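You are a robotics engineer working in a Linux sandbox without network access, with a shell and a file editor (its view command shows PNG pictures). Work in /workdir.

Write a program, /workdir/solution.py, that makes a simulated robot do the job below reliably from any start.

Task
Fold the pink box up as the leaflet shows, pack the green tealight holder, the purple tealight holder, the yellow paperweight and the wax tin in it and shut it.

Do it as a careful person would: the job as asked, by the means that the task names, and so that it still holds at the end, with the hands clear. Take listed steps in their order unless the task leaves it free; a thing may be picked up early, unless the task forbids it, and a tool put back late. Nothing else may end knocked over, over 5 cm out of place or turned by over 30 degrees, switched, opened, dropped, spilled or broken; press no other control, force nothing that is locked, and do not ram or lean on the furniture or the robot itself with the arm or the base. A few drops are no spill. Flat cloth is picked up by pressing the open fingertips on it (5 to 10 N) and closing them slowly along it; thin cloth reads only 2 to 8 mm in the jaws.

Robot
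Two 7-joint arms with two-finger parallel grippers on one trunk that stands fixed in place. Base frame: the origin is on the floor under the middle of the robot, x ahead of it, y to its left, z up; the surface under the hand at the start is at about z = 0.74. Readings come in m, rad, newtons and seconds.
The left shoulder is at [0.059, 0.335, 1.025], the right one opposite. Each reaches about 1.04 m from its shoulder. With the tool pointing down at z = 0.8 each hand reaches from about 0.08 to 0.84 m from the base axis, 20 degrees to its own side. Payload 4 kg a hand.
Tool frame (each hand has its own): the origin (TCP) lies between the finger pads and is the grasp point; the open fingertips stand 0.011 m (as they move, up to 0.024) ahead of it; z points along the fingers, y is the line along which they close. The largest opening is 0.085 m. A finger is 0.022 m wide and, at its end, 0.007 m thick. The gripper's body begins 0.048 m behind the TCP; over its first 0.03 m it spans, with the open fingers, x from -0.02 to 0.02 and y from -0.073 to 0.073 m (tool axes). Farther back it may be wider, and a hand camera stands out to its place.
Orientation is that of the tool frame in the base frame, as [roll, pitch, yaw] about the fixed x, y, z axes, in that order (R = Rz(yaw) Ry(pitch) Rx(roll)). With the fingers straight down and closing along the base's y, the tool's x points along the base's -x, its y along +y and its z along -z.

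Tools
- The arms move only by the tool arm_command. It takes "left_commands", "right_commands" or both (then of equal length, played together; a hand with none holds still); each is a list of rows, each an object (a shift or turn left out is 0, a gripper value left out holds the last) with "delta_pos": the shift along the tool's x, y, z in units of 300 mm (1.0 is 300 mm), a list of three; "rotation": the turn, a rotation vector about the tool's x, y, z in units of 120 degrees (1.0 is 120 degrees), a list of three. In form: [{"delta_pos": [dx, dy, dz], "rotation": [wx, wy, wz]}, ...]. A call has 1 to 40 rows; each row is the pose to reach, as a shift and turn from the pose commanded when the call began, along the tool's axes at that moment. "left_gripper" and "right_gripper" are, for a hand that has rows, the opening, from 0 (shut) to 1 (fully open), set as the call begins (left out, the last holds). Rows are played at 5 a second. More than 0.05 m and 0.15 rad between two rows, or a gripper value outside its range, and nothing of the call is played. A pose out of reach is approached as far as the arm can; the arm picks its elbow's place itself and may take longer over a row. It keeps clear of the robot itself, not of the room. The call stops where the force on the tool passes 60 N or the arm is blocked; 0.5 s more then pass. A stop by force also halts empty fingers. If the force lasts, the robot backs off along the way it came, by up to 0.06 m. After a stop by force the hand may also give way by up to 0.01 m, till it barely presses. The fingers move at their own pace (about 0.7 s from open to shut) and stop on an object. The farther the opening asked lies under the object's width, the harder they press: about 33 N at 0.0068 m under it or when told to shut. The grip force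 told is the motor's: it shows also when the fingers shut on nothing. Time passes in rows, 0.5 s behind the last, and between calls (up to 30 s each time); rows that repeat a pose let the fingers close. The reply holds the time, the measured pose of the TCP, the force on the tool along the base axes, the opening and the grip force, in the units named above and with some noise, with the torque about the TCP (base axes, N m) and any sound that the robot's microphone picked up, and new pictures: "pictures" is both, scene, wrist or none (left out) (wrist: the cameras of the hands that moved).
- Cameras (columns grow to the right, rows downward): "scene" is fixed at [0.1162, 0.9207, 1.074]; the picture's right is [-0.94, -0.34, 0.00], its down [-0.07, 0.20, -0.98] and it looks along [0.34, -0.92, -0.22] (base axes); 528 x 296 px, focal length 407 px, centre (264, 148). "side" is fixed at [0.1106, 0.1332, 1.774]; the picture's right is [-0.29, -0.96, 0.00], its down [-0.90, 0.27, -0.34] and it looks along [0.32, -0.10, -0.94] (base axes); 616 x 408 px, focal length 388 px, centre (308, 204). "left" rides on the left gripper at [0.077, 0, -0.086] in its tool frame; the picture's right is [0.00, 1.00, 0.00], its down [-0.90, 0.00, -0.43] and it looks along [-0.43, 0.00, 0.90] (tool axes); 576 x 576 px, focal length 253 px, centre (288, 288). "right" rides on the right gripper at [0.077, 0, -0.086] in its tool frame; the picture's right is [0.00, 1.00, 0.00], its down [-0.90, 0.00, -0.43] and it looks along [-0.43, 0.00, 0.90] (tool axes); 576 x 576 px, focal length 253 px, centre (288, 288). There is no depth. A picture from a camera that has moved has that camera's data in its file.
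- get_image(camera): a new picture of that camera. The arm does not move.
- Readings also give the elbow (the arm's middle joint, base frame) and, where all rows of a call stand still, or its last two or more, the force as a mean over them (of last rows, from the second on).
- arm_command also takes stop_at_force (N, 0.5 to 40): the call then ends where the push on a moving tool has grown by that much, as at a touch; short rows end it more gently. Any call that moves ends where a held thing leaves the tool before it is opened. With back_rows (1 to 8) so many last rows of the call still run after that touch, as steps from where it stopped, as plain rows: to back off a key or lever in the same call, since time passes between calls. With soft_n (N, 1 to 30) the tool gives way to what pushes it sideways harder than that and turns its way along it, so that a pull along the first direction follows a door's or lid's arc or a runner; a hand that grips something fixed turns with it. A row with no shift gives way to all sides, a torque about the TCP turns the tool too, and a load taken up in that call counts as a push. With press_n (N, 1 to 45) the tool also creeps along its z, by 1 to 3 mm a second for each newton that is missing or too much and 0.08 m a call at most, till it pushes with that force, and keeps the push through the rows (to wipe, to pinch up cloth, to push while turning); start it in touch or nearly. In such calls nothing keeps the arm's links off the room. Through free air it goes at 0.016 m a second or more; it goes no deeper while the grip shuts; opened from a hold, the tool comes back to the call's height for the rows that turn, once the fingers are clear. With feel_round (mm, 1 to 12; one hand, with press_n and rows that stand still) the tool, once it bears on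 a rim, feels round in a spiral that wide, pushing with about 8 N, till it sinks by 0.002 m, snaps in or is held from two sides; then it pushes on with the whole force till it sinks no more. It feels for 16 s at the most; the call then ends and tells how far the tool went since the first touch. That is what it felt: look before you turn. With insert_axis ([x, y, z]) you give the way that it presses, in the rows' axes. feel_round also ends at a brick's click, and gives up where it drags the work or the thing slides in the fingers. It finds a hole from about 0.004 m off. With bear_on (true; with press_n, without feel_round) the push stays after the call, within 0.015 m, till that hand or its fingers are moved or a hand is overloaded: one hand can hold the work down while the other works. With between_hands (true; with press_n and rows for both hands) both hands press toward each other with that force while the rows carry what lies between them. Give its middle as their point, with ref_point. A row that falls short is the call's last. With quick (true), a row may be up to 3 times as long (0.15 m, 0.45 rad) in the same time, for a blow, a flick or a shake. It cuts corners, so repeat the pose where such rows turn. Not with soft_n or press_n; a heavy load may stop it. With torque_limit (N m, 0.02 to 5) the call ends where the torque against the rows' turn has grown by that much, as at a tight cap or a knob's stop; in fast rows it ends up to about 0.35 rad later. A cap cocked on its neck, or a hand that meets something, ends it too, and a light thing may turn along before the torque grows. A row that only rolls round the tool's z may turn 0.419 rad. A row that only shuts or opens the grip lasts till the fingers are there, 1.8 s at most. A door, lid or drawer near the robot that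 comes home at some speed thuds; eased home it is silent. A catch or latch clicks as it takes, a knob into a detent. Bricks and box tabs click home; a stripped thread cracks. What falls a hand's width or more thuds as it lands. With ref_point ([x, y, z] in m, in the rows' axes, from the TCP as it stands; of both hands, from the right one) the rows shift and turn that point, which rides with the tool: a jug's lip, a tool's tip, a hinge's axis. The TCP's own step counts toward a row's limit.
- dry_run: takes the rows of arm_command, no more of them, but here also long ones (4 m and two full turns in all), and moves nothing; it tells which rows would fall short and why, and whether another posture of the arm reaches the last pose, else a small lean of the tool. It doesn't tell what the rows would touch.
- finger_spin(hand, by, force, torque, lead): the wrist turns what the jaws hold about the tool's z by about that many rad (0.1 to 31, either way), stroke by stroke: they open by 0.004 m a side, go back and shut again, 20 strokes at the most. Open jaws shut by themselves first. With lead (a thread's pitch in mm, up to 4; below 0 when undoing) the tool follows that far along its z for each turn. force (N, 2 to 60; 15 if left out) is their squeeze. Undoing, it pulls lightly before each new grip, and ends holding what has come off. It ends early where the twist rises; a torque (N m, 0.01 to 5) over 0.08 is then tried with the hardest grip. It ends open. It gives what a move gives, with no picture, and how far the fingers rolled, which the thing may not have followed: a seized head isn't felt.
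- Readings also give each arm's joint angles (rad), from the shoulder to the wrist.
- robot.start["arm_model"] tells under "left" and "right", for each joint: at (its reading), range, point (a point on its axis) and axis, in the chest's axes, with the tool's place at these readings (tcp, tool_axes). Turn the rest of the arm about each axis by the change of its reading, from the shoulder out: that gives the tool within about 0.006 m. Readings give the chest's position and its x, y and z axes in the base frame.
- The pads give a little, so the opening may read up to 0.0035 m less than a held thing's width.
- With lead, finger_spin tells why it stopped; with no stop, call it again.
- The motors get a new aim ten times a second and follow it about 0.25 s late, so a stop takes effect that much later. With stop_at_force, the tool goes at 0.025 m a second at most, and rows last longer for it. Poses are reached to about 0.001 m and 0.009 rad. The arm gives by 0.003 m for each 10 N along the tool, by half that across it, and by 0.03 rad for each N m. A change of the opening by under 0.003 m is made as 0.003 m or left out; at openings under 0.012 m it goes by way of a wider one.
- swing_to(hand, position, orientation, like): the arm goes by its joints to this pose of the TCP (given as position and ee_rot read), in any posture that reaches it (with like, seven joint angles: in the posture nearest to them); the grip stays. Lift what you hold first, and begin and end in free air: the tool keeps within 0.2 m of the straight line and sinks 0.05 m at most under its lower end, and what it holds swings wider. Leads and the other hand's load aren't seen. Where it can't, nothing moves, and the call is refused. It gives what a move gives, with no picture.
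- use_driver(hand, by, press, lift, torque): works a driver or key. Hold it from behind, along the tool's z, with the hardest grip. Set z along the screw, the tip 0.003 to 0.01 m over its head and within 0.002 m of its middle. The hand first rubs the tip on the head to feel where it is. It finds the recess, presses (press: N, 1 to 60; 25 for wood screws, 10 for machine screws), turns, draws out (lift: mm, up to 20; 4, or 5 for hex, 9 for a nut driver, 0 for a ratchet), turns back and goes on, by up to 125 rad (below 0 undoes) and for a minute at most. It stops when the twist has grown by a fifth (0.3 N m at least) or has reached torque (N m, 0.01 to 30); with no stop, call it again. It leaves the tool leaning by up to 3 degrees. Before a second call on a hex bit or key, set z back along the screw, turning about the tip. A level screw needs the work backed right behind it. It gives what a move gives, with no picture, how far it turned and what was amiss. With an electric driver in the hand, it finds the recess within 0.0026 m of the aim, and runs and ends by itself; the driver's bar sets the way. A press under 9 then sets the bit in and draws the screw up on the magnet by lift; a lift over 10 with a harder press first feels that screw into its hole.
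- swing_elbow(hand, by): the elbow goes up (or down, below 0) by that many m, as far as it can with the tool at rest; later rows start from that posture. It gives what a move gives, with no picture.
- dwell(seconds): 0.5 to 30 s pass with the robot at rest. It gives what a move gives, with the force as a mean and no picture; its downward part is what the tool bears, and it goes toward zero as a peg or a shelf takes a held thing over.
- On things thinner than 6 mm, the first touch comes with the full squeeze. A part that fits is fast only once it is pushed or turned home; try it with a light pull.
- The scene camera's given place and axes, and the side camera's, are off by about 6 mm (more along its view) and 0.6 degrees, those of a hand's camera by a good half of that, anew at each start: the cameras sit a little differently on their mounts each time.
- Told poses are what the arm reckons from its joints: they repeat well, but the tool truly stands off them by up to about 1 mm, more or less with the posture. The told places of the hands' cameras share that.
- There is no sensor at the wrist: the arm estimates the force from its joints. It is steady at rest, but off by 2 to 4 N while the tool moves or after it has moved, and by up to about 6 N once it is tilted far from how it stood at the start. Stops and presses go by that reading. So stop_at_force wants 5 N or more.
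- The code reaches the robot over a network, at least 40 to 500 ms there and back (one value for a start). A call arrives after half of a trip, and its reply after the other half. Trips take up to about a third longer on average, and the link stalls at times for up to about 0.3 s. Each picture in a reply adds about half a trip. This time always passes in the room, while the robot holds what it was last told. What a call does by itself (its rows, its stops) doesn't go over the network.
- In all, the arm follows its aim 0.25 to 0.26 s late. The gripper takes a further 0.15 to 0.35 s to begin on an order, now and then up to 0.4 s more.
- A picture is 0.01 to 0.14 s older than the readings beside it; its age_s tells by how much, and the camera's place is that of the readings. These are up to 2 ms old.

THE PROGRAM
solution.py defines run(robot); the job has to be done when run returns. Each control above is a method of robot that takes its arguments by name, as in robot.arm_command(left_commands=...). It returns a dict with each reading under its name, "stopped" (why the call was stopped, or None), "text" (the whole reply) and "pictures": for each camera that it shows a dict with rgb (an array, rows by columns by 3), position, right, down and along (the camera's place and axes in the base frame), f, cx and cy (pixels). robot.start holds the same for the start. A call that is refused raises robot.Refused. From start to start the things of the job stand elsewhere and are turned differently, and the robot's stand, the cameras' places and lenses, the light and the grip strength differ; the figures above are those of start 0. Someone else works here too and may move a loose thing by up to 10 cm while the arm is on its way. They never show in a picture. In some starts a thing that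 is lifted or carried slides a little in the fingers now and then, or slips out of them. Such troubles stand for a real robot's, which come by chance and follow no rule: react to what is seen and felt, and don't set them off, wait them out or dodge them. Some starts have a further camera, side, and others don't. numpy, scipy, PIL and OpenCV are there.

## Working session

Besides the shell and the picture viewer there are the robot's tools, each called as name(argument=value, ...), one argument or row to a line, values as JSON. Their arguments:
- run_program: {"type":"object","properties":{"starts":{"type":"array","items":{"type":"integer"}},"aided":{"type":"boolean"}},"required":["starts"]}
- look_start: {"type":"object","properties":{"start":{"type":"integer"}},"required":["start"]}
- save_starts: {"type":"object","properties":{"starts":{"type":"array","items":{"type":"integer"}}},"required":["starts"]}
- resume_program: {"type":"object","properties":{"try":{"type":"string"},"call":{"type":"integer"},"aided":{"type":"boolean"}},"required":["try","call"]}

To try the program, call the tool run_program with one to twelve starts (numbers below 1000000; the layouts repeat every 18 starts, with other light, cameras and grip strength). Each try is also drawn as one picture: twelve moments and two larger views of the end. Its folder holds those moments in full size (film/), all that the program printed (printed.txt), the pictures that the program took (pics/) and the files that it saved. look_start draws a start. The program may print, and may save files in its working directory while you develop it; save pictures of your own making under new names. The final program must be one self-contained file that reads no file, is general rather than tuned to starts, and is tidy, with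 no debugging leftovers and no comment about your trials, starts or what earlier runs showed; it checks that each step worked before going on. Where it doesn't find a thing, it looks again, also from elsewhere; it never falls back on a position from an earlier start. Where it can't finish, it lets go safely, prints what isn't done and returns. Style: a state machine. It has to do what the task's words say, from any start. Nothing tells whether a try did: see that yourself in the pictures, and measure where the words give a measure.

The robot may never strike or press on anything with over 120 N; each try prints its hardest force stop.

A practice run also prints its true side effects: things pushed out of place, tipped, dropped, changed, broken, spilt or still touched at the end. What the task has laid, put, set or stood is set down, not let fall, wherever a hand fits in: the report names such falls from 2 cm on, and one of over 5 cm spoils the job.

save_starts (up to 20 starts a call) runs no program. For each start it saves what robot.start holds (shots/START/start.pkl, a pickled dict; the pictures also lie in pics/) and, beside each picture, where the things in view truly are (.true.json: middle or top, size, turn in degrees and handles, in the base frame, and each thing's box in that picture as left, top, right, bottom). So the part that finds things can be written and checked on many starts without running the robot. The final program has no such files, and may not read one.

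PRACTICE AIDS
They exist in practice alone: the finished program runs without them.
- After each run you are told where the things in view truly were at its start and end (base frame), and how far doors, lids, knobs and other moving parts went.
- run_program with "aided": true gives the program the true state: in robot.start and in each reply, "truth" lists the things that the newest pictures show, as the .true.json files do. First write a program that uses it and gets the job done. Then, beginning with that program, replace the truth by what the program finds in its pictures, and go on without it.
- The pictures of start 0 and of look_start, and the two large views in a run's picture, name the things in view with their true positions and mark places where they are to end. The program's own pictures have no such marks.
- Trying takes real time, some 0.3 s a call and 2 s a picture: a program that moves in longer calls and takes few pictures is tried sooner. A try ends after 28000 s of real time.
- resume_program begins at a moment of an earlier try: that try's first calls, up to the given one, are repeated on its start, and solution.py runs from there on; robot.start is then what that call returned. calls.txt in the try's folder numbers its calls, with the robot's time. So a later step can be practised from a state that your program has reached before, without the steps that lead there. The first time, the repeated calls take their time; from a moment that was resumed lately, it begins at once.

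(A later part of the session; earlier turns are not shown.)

```bash
cd /workdir && cat dev/lib0.py dev/steps.py
```

```text
import numpy as np, json, pickle, os, time
from scipy.spatial.transform import Rotation as Rot
np.set_printoptions(precision=4, suppress=True, linewidth=200)
HANDS=('left','right')
def rot(axis,deg): 
    a=np.array(axis,float); return Rot.from_rotvec(a/np.linalg.norm(a)*np.radians(deg)).as_matrix()
def pose(p,R):
    T=np.eye(4); T[:3,:3]=R; T[:3,3]=p; return T
def frame(z,x):
    z=np.array(z,float); z/=np.linalg.norm(z); x=np.array(x,float); x=x-z*(x@z); x/=np.linalg.norm(x)
    return np.column_stack([x,np.cross(z,x),z])
def tip_ahead(opening):
    y=0.037-(0.0853-opening)/2
    return 0.011+np.sqrt(0.0575**2-y*y)-0.044
def interp(A,B,t):
    w=Rot.from_matrix(A[:3,:3].T@B[:3,:3]).as_rotvec()
    return pose(A[:3,3]*(1-t)+B[:3,3]*t, A[:3,:3]@Rot.from_rotvec(w*t).as_matrix())
class Rig:
    def __init__(s,robot):
        s.r=robot; s.last=robot.start if 'left_position' in robot.start else {**robot.dwell(seconds=0.5),**robot.start}; s.cmd={h:s.meas(h) for h in HANDS}; s.n=0
    def meas(s,h):
        return pose(s.last[h+'_position'],Rot.from_euler('xyz',s.last[h+'_ee_rot']).as_matrix())
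    def note(s,rep):
        old=s.last; s.last=dict(old); s.last.update(rep); s.n+=1; return rep
    def go(s,left=None,right=None,step=0.04,turn=0.12,gl=None,gr=None,hold=0,**kw):
        paths={h:p for h,p in (('left',left),('right',right)) if p is not None}
        paths={h:([p] if isinstance(p,np.ndarray) else list(p)) for h,p in paths.items()}
        m=max(len(p) for p in paths.values())
        for h in paths: paths[h]=[s.cmd[h]]+paths[h]+[paths[h][-1]]*(m-len(paths[h]))
        rows={h:[] for h in paths}
        for i in range(m):
            n=1
            for h,p in paths.items():
                d=np.linalg.norm(p[i+1][:3,3]-p[i][:3,3]); a=Rot.from_matrix(p[i][:3,:3].T@p[i+1][:3,:3]).magnitude()
                n=max(n,int(np.ceil(d/step-1e-6)),int(np.ceil(a/turn-1e-6)))
            for h,p in paths.items(): rows[h]+=[interp(p[i],p[i+1],(k+1)/n) for k in range(n)]
        for h in rows: rows[h]+=[rows[h][-1]]*hold
        N=len(next(iter(rows.values()))); pics=kw.pop('pictures',None)
        for a in range(0,N,40):
            args=dict(kw)
            for h in rows:
                C=s.cmd[h]; out=[]
                for T in rows[h][a:a+40]:
                    D=np.linalg.inv(C)@T
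                    out.append({'delta_pos':(D[:3,3]/0.3).tolist(),'rotation':(Rot.from_matrix(D[:3,:3]).as_rotvec()/np.radians(120)).tolist()})
                args[h+'_commands']=out
                g=gl if h=='left' else gr
                if g is not None and a==0: args[h+'_gripper']=float(g)
            if pics and a+40>=N: args['pictures']=pics
            rep=s.note(s.r.arm_command(**args))
            with open('log.txt','a') as f:
                f.write('#%d t=%.1f rows=%d %s\n'%(s.n,rep['t'],min(40,N-a),kw))
                for h in rows: f.write('   %s want %s err %s rot %.1f F %s q %s\n'%(h,rows[h][min(a+40,N)-1][:3,3],np.round(1000*(s.meas(h)[:3,3]-rows[h][min(a+40,N)-1][:3,3]),1),np.degrees(Rot.from_matrix(s.meas(h)[:3,:3].T@rows[h][min(a+40,N)-1][:3,:3]).magnitude()),rep[h+'_force'],rep[h+'_joint angles']))
                for l in rep['text'].split('\n'):
                    if not l.startswith(('t:','left_','right_','chest','left joints','right joints')): f.write('   ! '+l+'\n')
            for h in rows:
                s.cmd[h]=rows[h][min(a+40,N)-1]
                if rep['stopped'] or 'press_n' in kw or 'soft_n' in kw or np.linalg.norm(s.cmd[h][:3,3]-s.meas(h)[:3,3])>0.015: s.cmd[h]=s.meas(h)
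            if rep['stopped']:
                if 'held thing' not in rep['stopped']: s.cmd={h:s.meas(h) for h in HANDS}
                s.why=rep['stopped']; print('  STOP',rep['stopped'][:90]) if 'as much as was asked' not in rep['stopped'] else 0; break
        return rep
    def sync(s): s.cmd={h:s.meas(h) for h in HANDS}
    def pic(s,cam):
        rep=s.r.get_image(camera=cam); s.n+=1
        if 'truth' in rep: s.last['truth']=rep['truth']
        return rep
    def show(s,tag=''):
        print(tag,'#%d t=%.1f'%(s.n,s.last['t']),*['%s p%s e%s F%s o%.4f'%(h[0],np.array(s.last[h+'_position']),np.round((s.meas(h)[:3,3]-s.cmd[h][:3,3])*1000,1),np.round(s.last[h+'_force'],1),s.last[h+'_opening']) for h in HANDS])
def things(rep):
    t=rep['truth']; t=t['things'] if isinstance(t,dict) else t
    return {x['name']:x for x in t}
def angles(rep):
    return {n[9:]:t['now'] for n,t in things(rep).items() if 'now' in t}
def box_from_truth(rep):
    T=things(rep); b=T['pink box']; c=np.array(b['centre']); y=np.radians(b['yaw'])
    return pose([c[0],c[1],0.74],rot([0,0,1],np.degrees(y)))
def tipT(B,p,z,x,opening=0.0):
    """TCP pose with the fingertip middle at p (mm, box frame)."""
    R=frame(z,x); return B@pose(np.array(p,float)/1000-R[:,2]*tip_ahead(opening),R)
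def lean(deg,az):
    """tool z for a hand whose body leans by deg toward azimuth az (box frame)"""
    d,a=np.radians(deg),np.radians(az); return np.array([-np.sin(d)*np.cos(a),-np.sin(d)*np.sin(a),-np.cos(d)])
def az(a): return np.array([np.cos(np.radians(a)),np.sin(np.radians(a)),0])
def tell(g,tag,cam='side',keys=None):
    rep=g.pic(cam); A=angles(rep); T=things(rep)
    b=T.get('pink box',{})
    print('   >>',tag,'#%d'%g.n,{k:v for k,v in A.items() if abs(v)>0.6},b.get('centre'),b.get('yaw'),b.get('tilt'))
    return A
def btip(g,B,h):
    T=np.linalg.inv(B)@g.meas(h); return np.round((T[:3,3]+T[:3,2]*tip_ahead(g.last[h+'_opening']))*1000,1)
def bshow(g,B,tag=''):
    print(tag,'#%d t=%.1f'%(g.n,g.last['t']),*['%s tip%s F%s o%.1f'%(h[0],btip(g,B,h),np.round(B[:3,:3].T@np.array(g.last[h+'_force']),1),1000*g.last[h+'_opening']) for h in HANDS],*[l for l in g.last['text'].split('\n') if 'sound' in l.lower() or 'hear' in l.lower()])
def v3(*a): return np.array(a,float)
def cs(d): return np.cos(np.radians(d)),np.sin(np.radians(d))
class Sec:
    """section across a hinge lying on the table: origin o (mm), u outward azimuth"""
    def __init__(s,B,o,uaz,cam_in=True,z0=0): s.B=B; s.o=v3(o[0],o[1],z0); s.a=uaz; s.u=az(uaz); s.cam=cam_in
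    def edge(s,u,w,l=0):
        c,sn=cs(l); n=-c*s.u+sn*v3(0,0,1)
        return tipT(s.B,s.o+u*s.u+v3(0,0,w)-11*n,lean(l,s.a),n if s.cam else -n)
def corner(th,L):
    c,s=cs(th); return L*c+1.5*s,1.5+L*s-1.5*c
def F(g,B,h): return np.round(B[:3,:3].T@np.array(g.last[h+'_force']),1)
def st(g,B,tag=''):
    print(tag,'#%d'%g.n,*['%s%s F%s'%(h[0],btip(g,B,h),F(g,B,h)) for h in HANDS],[l for l in g.last['text'].split('\n') if ':' not in l or any(k in l.lower() for k in ('sound','hear','click','short'))] or '')
SHORT={'left side':'Ls','right side':'Rs','left front ear':'LF','right front ear':'RF','left back ear':'LB','right back ear':'RB','front wall':'fw','wall top':'top','inner wall':'in','back wall':'bw','lid':'lid','lid flap':'flap','left lid wing':'Lw','right lid wing':'Rw'}
def ang(g,tag='',cams=('side',),only=None):
    A={};b=None
    for c in cams:
        rep=g.pic(c); A.update(angles(rep)); b=things(rep).get('pink box',b)
    A={SHORT[k]:v for k,v in A.items()}
    print('   >>',tag,'#%d'%g.n,' '.join('%s=%.0f'%(k,A[k]) for k in SHORT.values() if k in A and abs(A[k])>0.9 and (only is None or k in only)),b and (b['centre'],b['yaw'],b['tilt']))
    return A
def touch(g,B,h,Tf,z_from,z_to,f=6):
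    g.go(**{h:Tf(z_from)}); g.go(**{h:Tf(z_to)},stop_at_force=f); return btip(g,B,h)[2]
def live(g,tag=''):
    A={SHORT[k]:v for k,v in angles(g.last).items()}
    print('    >',tag,' '.join('%s=%.0f'%(k,A[k]) for k in SHORT.values() if k in A and abs(A[k])>0.9)); return A
def snd(g): return [l for l in g.last['text'].split('\n') if not l.startswith(('t:','left_','right_','chest','left joints','right joints'))] or ''
def hold(g,B,h,x,y,l,laz,cam,depth=9):
    H=lambda z: tipT(B,[x,y,z],lean(l,laz),az(cam))
    g.go(**{h:H(80),'g'+h[0]:0}); z=touch(g,B,h,H,12,-5)
    g.go(**{h:H(z-depth)}); return H
def side(g,B,sg,peak=140):
    w,h=('left','right') if sg<0 else ('right','left')
    a=180 if sg<0 else 0
    S=Sec(B,(sg*86.6,30),a)
    g.go(**{w:S.edge(55,0,0)+np.pad([[0],[0],[0.08]],((0,1),(3,0))),'g'+w[0]:0})
    z0=touch(g,B,w,lambda z:S.edge(54,z),8,-5); S.o[2]=z0; g.go(**{w:S.edge(54,2)})
    hold(g,B,h,-sg*40,-35,15,180-a,-90,10)
    def arc(t): d=8-t/20; c,s=cs(t); return S.edge((49-d)*c,-0.8+(49-0.7*d)*s)
    g.go(**{w:[S.edge(54,-0.5),arc(0)]},step=0.004)
    g.go(**{w:[arc(t) for t in list(np.arange(1.5,15,1.5))+list(np.arange(15,56,2.5))]}); 
    def under(t,d=10):
        l=np.interp(t,[30,90,130,160],[0,15,15,10]); u,z=corner(t,49); c,s=cs(l)
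        if t<90-l: return S.edge(u-d*s,z-d*c,l)
        u,z=corner(t,np.interp(t,[120,160],[49-d,46])); return S.edge(u,z,l)
    P=[arc(45),S.edge(44,28),S.edge(53,20),S.edge(52,8)]+[under(t) for t in np.arange(20,peak+1,5)]
    g.go(**{w:P},hold=1); st(g,B,'flat'); live(g)
    g.go(**{w:[under(t) for t in np.arange(peak-10,69,-10)]+[S.edge(30,70)]}); ang(g,'rest')
def ear(g,B,sg,fb,wd=16):
    w='left' if sg<0 else 'right'; op=0.05
    hinge=v3(sg*86.6,fb*68.2,0); i=v3(-sg,0,0); o=v3(0,fb,0)
    T=lambda c,z,opn=op: tipT(B,[c[0],c[1],z],lean(0,0),az(-90),opn)
    def at(phi,rho=42):
        c,s=cs(phi); d=c*o+s*i; m=-c*i+s*o
        pts=[(a*i+b*o) for a,b in ((0,11),(0,-11),(7.5,11),(7.5,-11),(13.5,7.5),(13.5,-7.5))]
        k=min(pts,key=lambda p:p@m+1e-3*(p@d))
        soft=np.array([np.exp(-(p@m)/2) for p in pts]); kk=sum(p*x for p,x in zip(pts,soft))/soft.sum()
        f=hinge+(rho-kk@d)*d+(1.5-k@m)*m-i*np.interp(phi,[0,130],[10,3])
        return f-i*op*500
    g.go(**{w:T(at(-25),85),'g'+w[0]:op/0.085})
    c=hinge+i*(wd/2-1.5)-o*(38-11)
    g.go(**{w:[T(at(-25),27)]+[T(at(p),27) for p in range(-10,131,10)]+[T(c,27)]},hold=1); live(g)
    g.go(**{w:T(c,27),'g'+w[0]:wd/85},hold=3); live(g)
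    g.go(**{w:T(c,27),'g'+w[0]:op/0.085},hold=2)
    g.go(**{w:[T(at(p),27) for p in range(130,69,-15)]+[T(at(70),85)]}); live(g,'rest')
def up(g,*hs,dz=0.09):
    P={}
    for h in hs: P[h]=g.cmd[h].copy(); P[h][2,3]+=dz
    g.go(**P)


def crimp(g,B,w,S,L,top,d0=8):
    g.go(**{w:S.edge(L+7,80),'g'+w[0]:0})
    def arc(t): d=d0-t/20; c,s=cs(t); return S.edge((L-d)*c,-0.8+(L-0.7*d)*s)
    g.go(**{w:[S.edge(L+7,8),S.edge(L+7,-0.3)]}); g.go(**{w:arc(0)},step=0.004); st(g,B,'edge')
    g.go(**{w:[arc(t) for t in list(np.arange(1.5,15,1.5))+list(np.arange(15,36,2.5))]}); st(g,B); live(g)
    g.go(**{w:[arc(t) for t in list(np.arange(37.5,top+1,2.5))]}); st(g,B); live(g)
    c,s=cs(top-25)
    g.go(**{w:[arc(top-10),arc(top-20),S.edge((L+6)*c,(L+3)*s),S.edge(L+6,L+10),S.edge(L+10,90)]}); live(g,'rel')
def earpt(th,rho,hgt):
    c,s=cs(th); return 86.6+hgt*c-rho*s,1.5+hgt*s+rho*c
def pull(g,B,w,sg,press=5,v=False):
    T=lambda x,z: tipT(B,[sg*x,-69.5,z],lean(0,0),az(-90))
    x,z=earpt(70,39.6,47.4)
    g.go(**{w:T(x,z+30),'g'+w[0]:0})
    g.go(**{w:[T(x,z+4)]+[T(*earpt(t,39.6,47.4)) for t in range(70,91,5)]+[T(47,48.9-press)]},step=0.008); v and (st(g,B,'pull'),live(g))
def stand2(g,B,h,sg,cam=90,l=6,v=False,press=8):
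    T=lambda x,z: tipT(B,[sg*(x-44.7),69.5,z],lean(l,90),az(cam),0.0853)
    x,z=earpt(70,41.9,44.6)
    g.go(**{h:T(x,z+30),'g'+h[0]:1})
    g.go(**{h:[T(x,z+4)]+[T(*earpt(t,41.9,44.6)) for t in range(70,91,5)]+[T(44.7,46.1-press)]},step=0.008); v and (st(g,B,'stand'),live(g))
def hook(g,B,w,x=-32,l=12,v=False):
    T=lambda y,z,l=l: tipT(B,[x,y,z],lean(l,180),az(-90))
    P=[(-171,22),(-156,45),(-126,66),(-96,74),(-73,72),(-59,66),(-45,58),(-31,53),(-27,47),(-29,38),(-33,30)]
    g.go(**{w:T(-192,80),'g'+w[0]:0}); g.go(**{w:[T(-192,3),T(-177,3)]},step=0.01)
    g.go(**{w:[T(*p) for p in P]},step=0.008); v and (st(g,B,'hook'),live(g))
def seat(g,B,h,x=55,l=12,z=11,v=False):
    T=lambda y,z,op: tipT(B,[x,y,z],lean(l,0),az(0),op/1000); G='g'+h[0]
    up(g,h,dz=0.06); v and live(g,'let go')
    g.go(**{h:tipT(B,[70,50,110],lean(l,0),az(0),0.06),G:62/85}); g.go(**{h:T(-52,90,62)}); g.go(**{h:T(-52,z,62)},step=0.02); v and (st(g,B,'down'),live(g))
    for y,op in ((-54,44),(-59,30),(-64,18),(-67,8),(-68,0)):
        g.go(**{h:T(y,z,max(op,9)),G:op/85},step=0.004,hold=2); v and (print(op,round(g.last[h+'_opening']*1000,1),g.last[h+'_finger_force'],F(g,B,h),snd(g),end=''),live(g))
    return T

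def lidpt(bw,lh,a,d=0):
    c,s=cs(bw); C,S=cs(bw+lh); return 71.6+49.2*c+a*C-d*S,1.5+49.2*s+a*S+d*C
def press(g,B,h,x,y,z=3,l=0,laz=90,cam=-90,depth=14):
    H=lambda k:tipT(B,[x,y,z+k],lean(l,laz),az(cam)); g.go(**{h:H(110-z),'g'+h[0]:0}); g.go(**{h:H(3)}); g.go(**{h:H(-depth)},step=.004,hold=1)

def fold(g,B,w,S,L,peak,v=False,d0=8,probe=False):
    g.go(**{w:S.edge(L+7,80),'g'+w[0]:0})
    def arc(t): d=d0-t/20; c,s=cs(t); return S.edge((L-d)*c,-0.8+(L-0.7*d)*s)
    g.go(**{w:[S.edge(L+7,8),S.edge(L+7,-0.3)]}); g.go(**{w:arc(0)},step=0.004); v and st(g,B,'edge')
    g.go(**{w:[arc(t) for t in list(np.arange(1.5,15,1.5))+list(np.arange(15,61,2.5))]}); v and live(g)
    def under(t,d=10):
        l=np.interp(t,[30,90,130,160],[0,15,15,10]); u,z=corner(t,L); c,s=cs(l)
        if t<90-l: return S.edge(u-d*s,z-d*c,l)
        u,z=corner(t,np.interp(t,[120,160],[L-d,L-3])); return S.edge(u,z,l)
    P=[arc(45),S.edge(L-5,L*.57),S.edge(L+4,L*.4),S.edge(L+3,6)]+[under(t) for t in np.arange(20,peak+1,5)]
    g.go(**{w:P},hold=1); v and (st(g,B,'flat'),live(g))
    g.go(**{w:[under(t) for t in np.arange(peak-10,.57*peak-12,-10)]+[S.edge(30,70)]}); v and live(g,'rest')

def swing(g,B,w,b0=0,th=55,v=False,x=-15,l=15,top=92):
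    sg=-1 if w=='left' else 1; out=90-90*sg
    front=lambda y,z:tipT(B,[-sg*x,y+11,z],lean(l,out),az(-90))
    def rear(b):
        y,z=lidpt(b,0,132.8,-1.5); return front(y,z-16)
    y,z=lidpt(b0,0,132.8); y+=20
    g.go(**{w:front(y,z+70),'g'+w[0]:0}); g.go(**{w:[front(y,z-16),rear(b0)]},step=.01)
    g.go(**{w:[rear(t) for t in np.arange(b0,top+1,2.5)]}); v and live(g,'swung')
    return front,rear
def hoist(g,B,w,v=False,x=-15,back=False,l0=15,l1=40,e=14,cam=0):
    sg=-1 if w=='left' else 1; G='g'+w[0]
    def T(y,z,l,op): return tipT(B,[-sg*x,y,z],lean(l,-90),az(cam),op/1000)
    def held(b,l=None):
        l=np.interp(b,[0,90],[5,l1]) if l is None else l; y,z=lidpt(b,0,133.5); c,s=cs(l); return T(y-e*s,z+e*c,l,3)
    g.go(**{w:T(268,90,0,50),G:50/85}); g.go(**{w:[T(268,e+2,0,50),T(250,e+2,0,50)]},step=.01); g.go(**{w:held(0),G:0},step=.002,hold=3)
    v and (print(round(g.last[w+'_opening']*1000,1),F(g,B,w),end=''),live(g,'pinched'))
    g.go(**{w:[held(b) for b in range(0,46,3)]}); v and (st(g,B),live(g))
    g.go(**{w:[held(b) for b in range(48,91,3)]}); v and (st(g,B),live(g))
    if back:
        g.go(**{w:[held(b) for b in range(87,-1,-3)]+[held(0,l0+5)]}); v and (st(g,B),live(g,'back'))
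    else:
        g.go(**{w:[held(b,np.interp(b,[48,90],[15,l1])) for b in range(87,47,-3)]}); p=g.cmd[w]; g.go(**{w:p,G:.4},hold=3)
        g.go(**{w:p@pose([0,0,-.06],np.eye(3))}); v and live(g,'rest')
def lean2(fwd,side):
    z=v3(-np.tan(np.radians(side)),np.tan(np.radians(fwd)),-1); return z/np.linalg.norm(z)
def hold_front(g,B,h,depth=9):
    sg=1 if h=='right' else -1; H=lambda z:tipT(B,[sg*55,-59,z+4],lean2(20,sg*15),az(-90))
    g.go(**{h:H(110),'g'+h[0]:0}); g.go(**{h:H(54)}); g.go(**{h:H(50-depth)},step=.004,hold=1)
def close(g,B,w,h,b0=15,th=60,v=False,x=-5,l=15,e=22,peak=104,a1=40):
    sg=-1 if w=='left' else 1; out=90-90*sg
    def T(y,z): return tipT(B,[-sg*x,y,z],lean(l,out),az(-90))
    back=lambda y,z:T(y-11,z)
    front,rear=swing(g,B,w,b0,th,v,x,l,90)
    on=lambda al:front(*lidpt(90,90-al,120,-1.5))
    def fl(al,t,e=e):
        y,z=lidpt(90,90-al,132.8); c,s=cs(180-al+t); return back(y+e*c+1.5*s,z+e*s-1.5*c)
    y,z=lidpt(90,90-a1,132.8)
    g.go(**{w:[on(a) for a in range(85,a1-1,-5)]+[front(y,z+2)]}); v and live(g,'over')
    g.go(**{w:[back(y,z+1.5),fl(a1,th+8)]},step=.008); v and live(g,'on flap')
    H=lambda x,y,z,f=0:tipT(B,[-sg*x,y,z],lean2(f,-sg*15),az(-90),.07)
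    p=g.cmd[h].copy(); p[2,3]+=.02
    g.go(**{h:[p,H(190,-90,85,10)]}); g.go(**{h:[H(190,120,85),H(0,140,60,-5),H(0,110,24,-5),H(0,84,24)],'g'+h[0]:70/85}); v and live(g,'fence')
    g.go(**{w:[fl(a,th+8) for a in range(a1,24,-5)]}); v and live(g,'25')
    g.go(**{w:[fl(25,t) for t in np.linspace(th+15,peak,5)]}); v and (st(g,B),live(g,'pushed'))
    g.go(**{w:[fl(a,peak-(max(0,16-a))*.5) for a in (22,19,16,14,12)]}); v and (st(g,B),live(g,'in'))
    y,z=lidpt(90,78,132.8)
    g.go(**{w:[back(-72,58),back(-72,z+15),T(-48,z+15)]},step=.01); v and live(g,'off')
    g.go(**{w:[T(-48,z),T(-48,51)]},step=.006,hold=1); v and (st(g,B),live(g,'pressed'))
    up(g,w); g.go(**{h:[H(0,100,24),H(0,100,120)]}); v and live(g,'end')
```

```bash
cd /workdir && cat dev/sim.py dev/th.py dev/t4.py dev/t3.py dev/e4.py dev/e5.py dev/lay.py dev/comp.py
```

```text
import mujoco, numpy as np, cv2, copy
from scipy.spatial.transform import Rotation as Rot
from scipy.spatial import ConvexHull
import os; KC=float(os.environ.get("KC",1)); KP=float(os.environ.get("KP",.02))
HANDS=('left','right')
def mir(p): return [(-x,y) for x,y in p]
def sym(p): return p+mir(p)[::-1]
EF=[(88.5,-68.2),(134,-68.2),(134,-107.8),(124,-128.3),(88.5,-128.3)]; EB=[(88.5,68.2),(134,68.2),(134,104.3),(124,125.2),(88.5,125.2)]
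SD=[(86.6,-68.2),(135.8,-68.2),(135.8,68.2),(86.6,68.2)]; WG=[(82.2,127),(90,128.8),(100.3,135.3),(111.3,148.8),(123.2,173.8),(123.2,231.8),(82.2,247.2)]
# name,parent,outline,pivot,axis,crease length
PAN=[('right side','base',SD,(86.6,0),(0,-1),136),('left side','base',mir(SD),(-86.6,0),(0,1),136),
('right front ear','right side',EF,(111,-68.2),(-1,0),46),('left front ear','left side',mir(EF),(-111,-68.2),(-1,0),46),
('right back ear','right side',EB,(111,68.2),(1,0),46),('left back ear','left side',mir(EB),(-111,68.2),(1,0),46),
('front wall','base',sym([(87.5,-71.6),(87.5,-120.7)]),(0,-71.6),(-1,0),173),('wall top','front wall',sym([(83.8,-120.7),(83.8,-127.6)]),(0,-120.7),(-1,0),168),
('inner wall','wall top',sym([(83.8,-127.6),(81,-174.4)]),(0,-127.6),(-1,0),168),
('back wall','base',sym([(86.6,71.6),(86.6,120.8)]),(0,71.6),(1,0),173),('lid','back wall',sym([(82.2,120.8),(82.2,253.6)]),(0,120.8),(1,0),164),
('lid flap','lid',sym([(77.2,253.6),(65.7,294.3)]),(0,253.6),(1,0),154),
('right lid wing','lid',WG,(82.2,190),(0,-1),120),('left lid wing','lid',mir(WG),(-82.2,190),(0,1),120)]
def fm(a,s=1e-3): return ' '.join('%.6g'%(x*s) for x in np.ravel(a))
def build(mu_cc,mu_t,mu_p,mu_f,items):
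    meshes=[]
    def mesh(n,v): meshes.append('<mesh name="%s" vertex="%s"/>'%(n,fm(v))); return n
    prism=lambda o:[(x,y,z) for x,y in o for z in (-1.5,1.5)]
    def rects(R): return ''.join('<geom class="c" type="box" pos="%s" size="%s"/>'%(fm([(a+b)/2,(c+d)/2,0]),fm([(b-a)/2,(d-c)/2,1.5])) for a,b,c,d in R)
    def kids(par):
        s=''
        for n,p,o,pv,ax,L in PAN:
            if p==par: s+='<body name="%s"><joint name="%s" pos="%s 0" axis="%d %d 0" armature="3e-5" damping="%g" stiffness="1"/><geom class="c" mesh="%s"/>%s</body>'%(n,n,fm(pv),*ax,L*4e-5,mesh(n,prism(o)),kids(n)+(rects([(31,64,-177.4,-170),(-64,-31,-177.4,-170)]) if n=='inner wall' else ''))
        return s
    box='<body name="base" pos="0 0 0.7415"><freejoint/>%s%s</body>'%(rects([(-86.6,86.6,-62.4,71.6),(-86.6,86.6,-71.6,-66.8),(-86.6,-66,-66.8,-62.4),(66,86.6,-66.8,-62.4),(-29.5,29.5,-66.8,-62.4)]),kids('base'))
    ex=lambda pts,w:[(x,y,z) for y,z in pts for x in (-w,w)]
    f0=-25.6
    mesh('pad',ex([(f0,51),(f0+4.2,51),(f0+7.5,48),(f0+7.5,13.5),(f0,13.5)],11)); mesh('rib',ex([(f0+4.2,51),(f0+13.5,41),(f0+13.5,13.5),(f0+2,13.5)],7.5))
    mesh('fol',ex([(f0+2,13),(f0+13.5,15),(5,2),(3,-5),(-22,1)],13.5)); mesh('spr',ex([(-5,4),(4,-5),(42,40),(33,48)],19.5)); mesh('cpl',ex([(-5,0),(5,-3),(11,47),(1,49)],9)); mesh('drv',ex([(-5,-6),(-5,6),(35,2),(35,-9)],10))
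    hands='';eq='';act='';ten=''
    for h in HANDS:
        f=''
        for k,q in (('a','1 0 0 0'),('b','0 0 0 1')):
            n=h+k; sg=1 if k=='a' else -1
            f+=f'''<body name="{n}drv" pos="0 {sg*.0306} .0549" quat="{q}"><joint name="{n}drv" axis="1 0 0" range="0 .83" armature=".005" damping=".1" solreflimit=".005 1"/><geom class="g" mesh="drv"/>
<body name="{n}cpl" pos="0 .0315 -.0041"><joint axis="1 0 0" range="-1.57 0" stiffness="{KC}" springref="{KP/KC}" armature=".001" solreflimit=".005 1" solimplimit=".95 .99 .001"/><geom class="g" mesh="cpl"/></body></body>
<body name="{n}spr" pos="0 {sg*.0132} .0609" quat="{q}"><joint axis="1 0 0" range="-.2967 .85" armature=".001" stiffness=".05" springref="2.62" damping=".00125"/><geom class="g" mesh="spr"/>
<body name="{n}fol" pos="0 .055 .0375"><joint axis="1 0 0" pos="0 -.018 .0065" range="-.8727 .8727" armature=".001"/><geom class="g" mesh="fol"/><geom class="g" mesh="rib"/><geom class="g" name="{n}pad" mesh="pad" friction="{mu_p}" priority="2"/><site name="{n}pad" pos="0 {f0/1000} .032"/></body></body>'''
            eq+=f'<connect anchor="0 0 0" body1="{n}fol" body2="{n}cpl" solimp=".95 .99 .001" solref=".005 1"/>'
        eq+=f'<joint joint1="{h}adrv" joint2="{h}bdrv" solimp=".95 .99 .001" solref=".005 1"/>'
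        ten+=f'<fixed name="{h}"><joint joint="{h}adrv" coef=".5"/><joint joint="{h}bdrv" coef=".5"/></fixed>'
        hands+=f'''<body name="{h}aim" mocap="true"><site name="{h}aim"/></body><body name="{h}"><freejoint name="{h}"/><inertial pos="0 0 0" mass="1.5" diaginertia=".01 .01 .01"/><site name="{h}tcp"/>
<body name="{h}b" pos="0 0 -.1384"><geom class="g" type="box" size=".02 .037 .012" pos="0 0 .066"/><geom class="g" type="cylinder" size=".04 .03" pos="0 0 .024"/><geom class="g" type="cylinder" size=".047 .08" pos="0 0 -.086"/><geom class="g" type="box" size=".02 .022 .015" pos=".075 0 .036"/>{f}</body></body>'''
        for i,(kp,kv) in enumerate([(1900,100)]*3+[(33,1.3)]*3): act+=f'<position site="{h}tcp" refsite="{h}aim" gear="{fm(np.eye(6)[i],1)}" kp="{kp}" kv="{kv}"/>'
        act+=f'<position tendon="{h}" kp="100" kv="5" forcerange="-3.6 3.6"/>'
    it=''.join('<body pos="%g %g .7541"><freejoint/><geom type="cylinder" size=".026 .011" mass=".06" contype="1" conaffinity="15"/></body>'%p for p in items)
    xml=f'''<mujoco><compiler angle="radian"/><option timestep="0.002" integrator="implicitfast" cone="elliptic" impratio="10"><flag multiccd="enable"/></option>
<default><geom solref=".004 1" solimp=".95 .99 .001"/><default class="c"><geom type="mesh" density="170" friction="{mu_cc}" contype="1" conaffinity="15"/></default><default class="g"><geom type="mesh" density="500" friction="{mu_f}" priority="1" contype="2" conaffinity="9"/></default></default>
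<asset>{''.join(meshes)}</asset><worldbody><geom type="plane" size="1 1 1" pos="0 0 .74" friction="{mu_t}" priority="1" contype="8" conaffinity="3"/>{box}{hands}{it}</worldbody><contact><pair geom1="leftapad" geom2="leftbpad" solref=".004 1" solimp=".95 .99 .001"/><pair geom1="rightapad" geom2="rightbpad" solref=".004 1" solimp=".95 .99 .001"/></contact><tendon>{ten}</tendon><equality>{eq}<joint name="latch" joint1="inner wall" polycoef="1.5708 0 0 0 0" active="false"/><joint joint1="wall top" polycoef="1.5708 0 0 0 0" active="false"/><joint joint1="front wall" polycoef="1.5708 0 0 0 0" active="false"/></equality><actuator>{act}</actuator></mujoco>'''
    xml=xml.replace('<body name="left','<body gravcomp="1" name="left').replace('<body name="right','<body gravcomp="1" name="right')
    for n,*_ in PAN: xml=xml.replace('<body gravcomp="1" name="%s"'%n,'<body name="%s"'%n)
    return mujoco.MjModel.from_xml_string(xml)
class Sim:
    def __init__(s,mu_cc=.5,mu_t=.45,mu_p=.8,mu_f=.5,My=1.,ratio=.57,peaks={},items=(),off=(0,0,0),q0={},mi=.06):
        s.m=m=build(mu_cc,mu_t,mu_p,mu_f,items); s.d=d=mujoco.MjData(m); s.names=[p[0] for p in PAN]; s.ratio=ratio; s.off=off
        s.j=np.array([m.joint(n).id for n in s.names]); s.q=m.jnt_qposadr[s.j]; s.My=np.array([p[5] for p in PAN])*My/1000
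        s.peak=np.radians([max(10,peaks.get(n,10)) for n in s.names]); s.rest=s.restof(s.peak); d.qpos[s.q]=[np.radians(q0[n]) if n in q0 else r for n,r in zip(s.names,s.rest)]; d.eq_active[-3:]=bool(q0); s.cmd={}; s.grip={h:1. for h in HANDS}; s.gq={h:0. for h in HANDS}; s.film=[]; s.maxf=0; s.heard=''
        for h,y in (('left',-.3),('right',.3)):
            a=m.joint(h).qposadr[0]; d.qpos[a:a+7]=[y,0,1,0,0,1,0]; s.cmd[h]=(np.array([y,0,1.]),Rot.from_quat([0,1,0,0])); s.aim(h,*s.cmd[h])
        s.steps(100); s.start=s.reply()
    def restof(s,p): return np.maximum(0,s.ratio*(p-np.radians(10)))
    def aim(s,h,p,R): i=s.m.body(h+'aim').mocapid[0]; s.d.mocap_pos[i]=p; s.d.mocap_quat[i]=R.as_quat(scalar_first=True)
    def steps(s,n):
        m,d=s.m,s.d
        for _ in range(n//5):
            q=d.qpos[s.q]; up=q>s.peak; s.rest=np.where(up,s.rest+s.restof(q)-s.restof(s.peak),s.rest); s.peak=np.maximum(s.peak,q)
            e=s.peak-s.rest; lo=np.maximum(0,s.rest-e-q)*s.ratio; s.rest=s.rest-lo; s.peak=s.peak-lo/s.ratio
            m.jnt_stiffness[s.j]=s.My/(s.peak-s.rest); m.qpos_spring[s.q]=s.rest
            for k,h in enumerate(HANDS):
                w=np.arcsin(.037/.0575)-np.arcsin((.037-(1-s.grip[h])*.0426)/.0575)+(.06 if s.grip[h]==0 else 0); s.gq[h]+=np.clip(w-s.gq[h],-.012,.012); d.ctrl[7*k+6]=s.gq[h]
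            mujoco.mj_step(m,d,5)
    def meas(s,h): b=s.d.body(h); return b.xpos.copy(),Rot.from_matrix(b.xmat.reshape(3,3))
    def force(s,h): k=7*HANDS.index(h); return -s.cmd_R(h).apply(s.d.actuator_force[k:k+3])
    def cmd_R(s,h): return Rot.from_quat(s.d.mocap_quat[s.m.body(h+'aim').mocapid[0]],scalar_first=True)
    def locked(s): return s.d.qpos[s.q][6:9].sum()>4.62 and s.d.qpos[s.q][6]>1.45
    def ang(s): return dict(zip(s.names,np.degrees(s.d.qpos[s.q])))
    def reply(s,stop=None):
        d=s.d; r={'t':d.time,'stopped':stop,'text':'t:'+('\nsound: '+s.heard if s.heard else ''),'pictures':{}}; s.heard=''
        for k,h in enumerate(HANDS):
            p,R=s.meas(h); r.update({h+'_position':p,h+'_ee_rot':R.as_euler('xyz'),h+'_force':np.round(s.force(h),1),h+'_opening':float(np.linalg.norm(d.site(h+'apad').xpos-d.site(h+'bpad').xpos)),h+'_finger_force':round(float(d.actuator_force[7*k+6])*9.2,1),h+'_joint angles':[0]*7})
        b=d.body('base'); M=b.xmat.reshape(3,3)
        r['truth']=[{'name':'pink box '+n,'now':a} for n,a in s.ang().items()]+[{'name':'pink box','centre':np.round(b.xpos+[s.off[0]/1000,s.off[1]/1000,0],4).tolist(),'yaw':round(float(np.degrees(np.arctan2(M[1,0],M[0,0])))+s.off[2],1),'tilt':round(float(np.degrees(np.arccos(min(1,M[2,2])))))}]
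        return r
    def get_image(s,camera): return s.reply()
    def dwell(s,seconds): s.steps(int(seconds*500)); return s.reply()
    def arm_command(s,stop_at_force=None,pictures=None,**kw):
        hs=[h for h in HANDS if h+'_commands' in kw]; base=dict(s.cmd); stop=None; f0={h:s.force(h) for h in hs}
        for h in hs: s.grip[h]=kw.get(h+'_gripper',s.grip[h])
        for i in range(len(kw[hs[0]+'_commands'])):
            prev=dict(s.cmd); new={}
            for h in hs: r=kw[h+'_commands'][i]; p,R=base[h]; new[h]=(p+R.apply(np.array(r['delta_pos'])*.3),R*Rot.from_rotvec(np.array(r['rotation'])*np.radians(120)))
            n=20 if not stop_at_force else max(20,int(max(np.linalg.norm(new[h][0]-prev[h][0]) for h in hs)/.00025))
            dR={h:(prev[h][1].inv()*new[h][1]).as_rotvec() for h in hs}; RR={h:prev[h][1]*Rot.from_rotvec(np.outer(np.arange(1,n+1)/n,dR[h])) for h in hs}
            for k in range(n):
                for h in hs: t=(k+1)/n; s.cmd[h]=(prev[h][0]*(1-t)+new[h][0]*t,RR[h][k]); s.aim(h,*s.cmd[h])
                s.steps(5)
                if stop_at_force and any(np.linalg.norm(s.force(h)-f0[h])>stop_at_force+5 for h in hs): stop='the force on the tool changed by as much as was asked'; break
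            if any(np.linalg.norm(s.force(h))>60 for h in hs): stop='force over 60'
            s.maxf=max([s.maxf]+[np.linalg.norm(s.force(h)) for h in hs])
            if stop:
                for h in HANDS: s.cmd[h]=s.meas(h); s.aim(h,*s.cmd[h])
                break
        s.steps(200); s.film.append((s.d.geom_xpos.copy(),s.d.geom_xmat.copy())); return s.reply(stop)
    def draw(s,frames,views=((0,0),),c=(0,0,40),sc=1.6,size=(320,260),out='dev/a.png',cols=4):
        m=s.m; ims=[]
        for i in frames:
            P,M=s.film[i]
            for azm,el in views:
                a,e=np.radians([azm,el]); v=np.array([np.cos(e)*np.cos(a),np.cos(e)*np.sin(a),np.sin(e)]); r=np.array([-np.sin(a),np.cos(a),0]); u=np.cross(v,r)
                X,Y=np.meshgrid(np.arange(size[0]),np.arange(size[1])); im=np.full((size[1],size[0],3),235,np.uint8); zb=np.full(im.shape[:2],-1e9)
                for g in range(1,m.ngeom):
                    z=m.geom_size[g]
                    if m.geom_type[g]==7: k=m.geom_dataid[g]; V=m.mesh_vert[m.mesh_vertadr[k]:m.mesh_vertadr[k]+m.mesh_vertnum[k]]
                    elif m.geom_type[g]==6: V=np.array([[i,j,k] for i in (-1,1) for j in (-1,1) for k in (-1,1)])*z
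                    else: V=np.array([[z[0]*np.cos(t),z[0]*np.sin(t),k*z[1]] for t in np.arange(12)*np.pi/6 for k in (-1,1)])
                    W=(V@M[g].reshape(3,3).T+P[g]-[0,0,.74])*1000-c; Q=np.stack([size[0]/2+sc*W@r,size[1]/2-sc*W@u,W@v],1); H=ConvexHull(Q)
                    n=m.body(m.geom_bodyid[g]).name; card=n in s.names or n=='base'; col=np.array([(250,150,180),(120,200,120),(130,160,250),(240,200,90)][('ear' in n)+2*('wing' in n or 'inner' in n)+3*('flap' in n or 'top' in n)] if card else (110,110,110))
                    for t,q in zip(H.simplices,H.equations):
                        if q[2]>1e-4:
                            mk=np.zeros(im.shape[:2],np.uint8); cv2.fillConvexPoly(mk,np.round(Q[t,:2]*16).astype(np.int32),1,shift=4); yy,xx=np.nonzero(mk); zz=np.minimum(-(q[0]*xx+q[1]*yy+q[3])/q[2],Q[t,2].max()); ok=zz>zb[yy,xx]
                            nn=q[:3]*[sc,sc,1]; nn/=np.linalg.norm(nn); zb[yy[ok],xx[ok]]=zz[ok]; im[yy[ok],xx[ok]]=col*(.45+.55*abs(nn@[.3,-.5,.8]))
                cv2.putText(im,str(i),(3,12),0,.4,(0,0,0)); ims.append(im)
        ims+=[ims[0]*0]*(-len(ims)%cols); cv2.imwrite(out,np.vstack([np.hstack(ims[k:k+cols]) for k in range(0,len(ims),cols)])[...,::-1])

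def tray(**kw):
    pk={**{n:(133 if 'side' in n else 162) for n,*_ in PAN[:6]},'front wall':91,'wall top':98,'inner wall':108,**kw.pop('peaks',{})}
    return Sim(peaks=pk,q0={n:90 for n in ('left side','right side','left front ear','right front ear','front wall','wall top','inner wall')},**kw)
import sys,os; sys.path.insert(0,'dev')
from sim import *
exec(open('dev/lib0.py').read().replace("'log.txt'","'/dev/null'").replace("print('  STOP'","0 and print('  STOP'")); exec(open('dev/steps.py').read())
for k in list(SHORT):
    if 'ear' in k or 'side' in k or k in('front wall','wall top','inner wall'): SHORT[k]='_'
def live(g,tag=''):
    A={SHORT[k]:v for k,v in angles(g.last).items()}; b=things(g.last)['pink box']
    print('    >',tag,' '.join('%s=%.0f'%(k,A[k]) for k in ('bw','lid','flap','Lw','Rw')),np.round(np.array(b['centre'][:2])*1000),b['yaw'],b['tilt']); return A
exec(open('dev/th.py').read())
s=tray(My=1.05,mu_t=.5,mu_cc=.8,mu_p=1.1,mu_f=1.,peaks={'lid flap':110,'left lid wing':170,'right lid wing':170},items=[(x,y) for x in (-.033,.033) for y in (-.027,.029)])
g=Rig(s); B=box_from_truth(s.start)
hold_front(g,B,'right'); st(g,B)
hoist(g,B,'left',v=True); n=len(s.film)
close(g,B,'left','right',b0=40,th=57,v=True)
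print(len(s.film),s.maxf); s.draw(range(n+1,n+13),views=((10,10),),c=(0,40,100),sc=.9)
import sys,os; sys.path.insert(0,'dev')
from sim import *
exec(open('dev/lib0.py').read().replace("'log.txt'","'/dev/null'").replace("print('  STOP'","0 and print('  STOP'")); exec(open('dev/steps.py').read())
s=Sim(peaks={**{n:(133 if 'side' in n else 162) for n,*_ in PAN[:6]},'wall top':51,'inner wall':16},My=1.1,mu_t=.55,mu_cc=.8,mu_p=float(sys.argv[1]),mu_f=float(sys.argv[1]))
g=Rig(s); B=box_from_truth(s.start)
g.go(left=tipT(B,[-60,-170,120],lean(0,0),az(-90)))
pull(g,B,'left',-1); g.go(right=tipT(B,[0,70,120],lean(0,0),az(90))); stand2(g,B,'right',1,press=8); up(g,'left',dz=0.04)
hook(g,B,'left',v=True); n=len(s.film); T=seat(g,B,'right',v=True); g.go(right=T(-66,11,25),gr=25/85,hold=2); up(g,'left','right'); ang(g)
s.draw(n+np.array([3,4,5,8]),views=((0,5),(90,10),(-90,5)),c=(0,-40,85),sc=1.2,cols=3)
def run(robot):
    g=Rig(robot); B=box_from_truth(robot.start)
    side(g,B,-1)
    up(g,'left','right'); g.go(left=tipT(B,[-150,0,120],lean(0,0),az(-90)))
    side(g,B,1)
    g.go(right=tipT(B,[150,0,100],lean(0,0),az(-90)))
    ear(g,B,1,-1); ear(g,B,1,1)
    up(g,'left'); g.go(left=tipT(B,[-150,0,120],lean(0,0),az(-90)))
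    B=box_from_truth(g.pic('side'))
    hold(g,B,'right',40,-20,10,0,-90)
    ear(g,B,-1,1); ear(g,B,-1,-1); ang(g,'ears',('side','scene'))
def run(robot):
    g=Rig(robot); up(g,'right',dz=.03); g.sync(); B=box_from_truth(g.pic('side')); w='left'; L=41
    H=lambda z:tipT(B,[40,195,z],lean2(0,12),az(0))
    g.go(right=H(8)); g.go(right=H(-9),step=.004); st(g,B)
    S=Sec(B,(-82.2,203),180,True,-.8)
    def arc(t): d=8-t/20; c,s=cs(t); return S.edge((L-d)*c,-0.8+(L-0.7*d)*s)
    g.go(left=[S.edge(48,70),S.edge(48,8),S.edge(48,-.3)]); g.go(left=arc(0),step=.004); st(g,B)
    for t in (3,6,9,12,15,18,24,30):
        g.go(left=[arc(t-1.5),arc(t)],step=.001); A=angles(g.last); print('  ',t,btip(g,B,w),F(g,B,w),A.get('left lid wing'),things(g.last)['pink box']['centre'],things(g.last)['pink box']['yaw'])
    g.pic('left')
import json,glob,numpy as np,pickle
LAY={}
for s in range(18):
    T={}
    for f in glob.glob('shots/%d/pics/*.true.json'%s):
        for t in json.load(open(f))['things']: T[t['name']]=t
    LAY[s]=T
if __name__=='__main__':
  for s,T in LAY.items():
    b=T['pink box']; c=np.array(b['centre'][:2]); y=np.radians(b['yaw']); R=np.array([[np.cos(y),-np.sin(y)],[np.sin(y),np.cos(y)]])
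    W=lambda x,y:np.round(c+R@[x/1000,y/1000],2)
    S=pickle.load(open('shots/%d/start.pkl'%s,'rb'))
    print(s,c,b['yaw'],'flap',W(0,300),'front',W(0,-185),'side' in S['pictures'],[tuple(int(v) for v in R.T@(np.array(T[n]['centre'][:2])-c)*1000) if n in T else None for n in ('green tealight holder','purple tealight holder','yellow paperweight','wax tin')],b['size'])
import re,glob,pickle,numpy as np
from scipy.spatial.transform import Rotation as Rot
from scipy.optimize import nnls
np.set_printoptions(precision=3,suppress=True,linewidth=160)
def fk(M,q):
    R=np.eye(3);t=np.zeros(3);P=[];A=[]
    for p,a,d in zip(M['point'],M['axis'],np.array(q)-M['at']):
        p=np.array(p);a=np.array(a)/np.linalg.norm(a);P.append(R@p+t);A.append(R@a);r=Rot.from_rotvec(a*d).as_matrix();t=R@(p-r@p)+t;R=R@r
    return R@M['tcp']+t,R@np.array(M['tool_axes']).T,np.array(P),np.array(A)
X=[];Y=[];tag=[];free=[]
for f in sorted(glob.glob('runs/0*/log.txt')):
    s=int(re.search(r'start(\d+)',f)[1]); AM=pickle.load(open('shots/%d/start.pkl'%s,'rb'))['arm_model']
    for blk in open(f).read().split('#')[1:]:
        if 'stop' in blk or '!' in blk or 'press_n' in blk: continue
        for m in re.finditer(r'(left|right) want \[(.*?)\] err \[(.*?)\] rot (\S+) F \[(.*?)\] q \[(.*?)\]',blk):
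            e=np.array(m[3].split(),float);F=np.array(eval(m[5]));q=eval(m[6])
            if np.linalg.norm(F)<3: free.append(e)
            if np.linalg.norm(F)<8: continue
            p,R,P,A=fk(AM[m[1]],q); J=np.cross(A,p-P); Jt=np.cross(A,p+R[:,2]*.02-P)
            X.append(np.column_stack([J[i]*(Jt[i]@F) for i in range(7)]+[F/1000]));Y.append(e);tag.append((f[5:8],m[1],F))
X=np.array(X);Y=np.array(Y);w=np.ones(len(Y),bool)
for it in range(6):
    c,_=nnls(X[w].reshape(-1,8),Y[w].ravel()); r=X@c-Y; n=np.linalg.norm(r,axis=1); w=n<np.percentile(n,75)
print(len(Y),c,'rms',np.sqrt((r[w]**2).mean(0)),'free err',np.median(np.abs(free),0))
for i in range(0,len(Y),len(Y)//25): print(tag[i],Y[i],X[i]@c)
```

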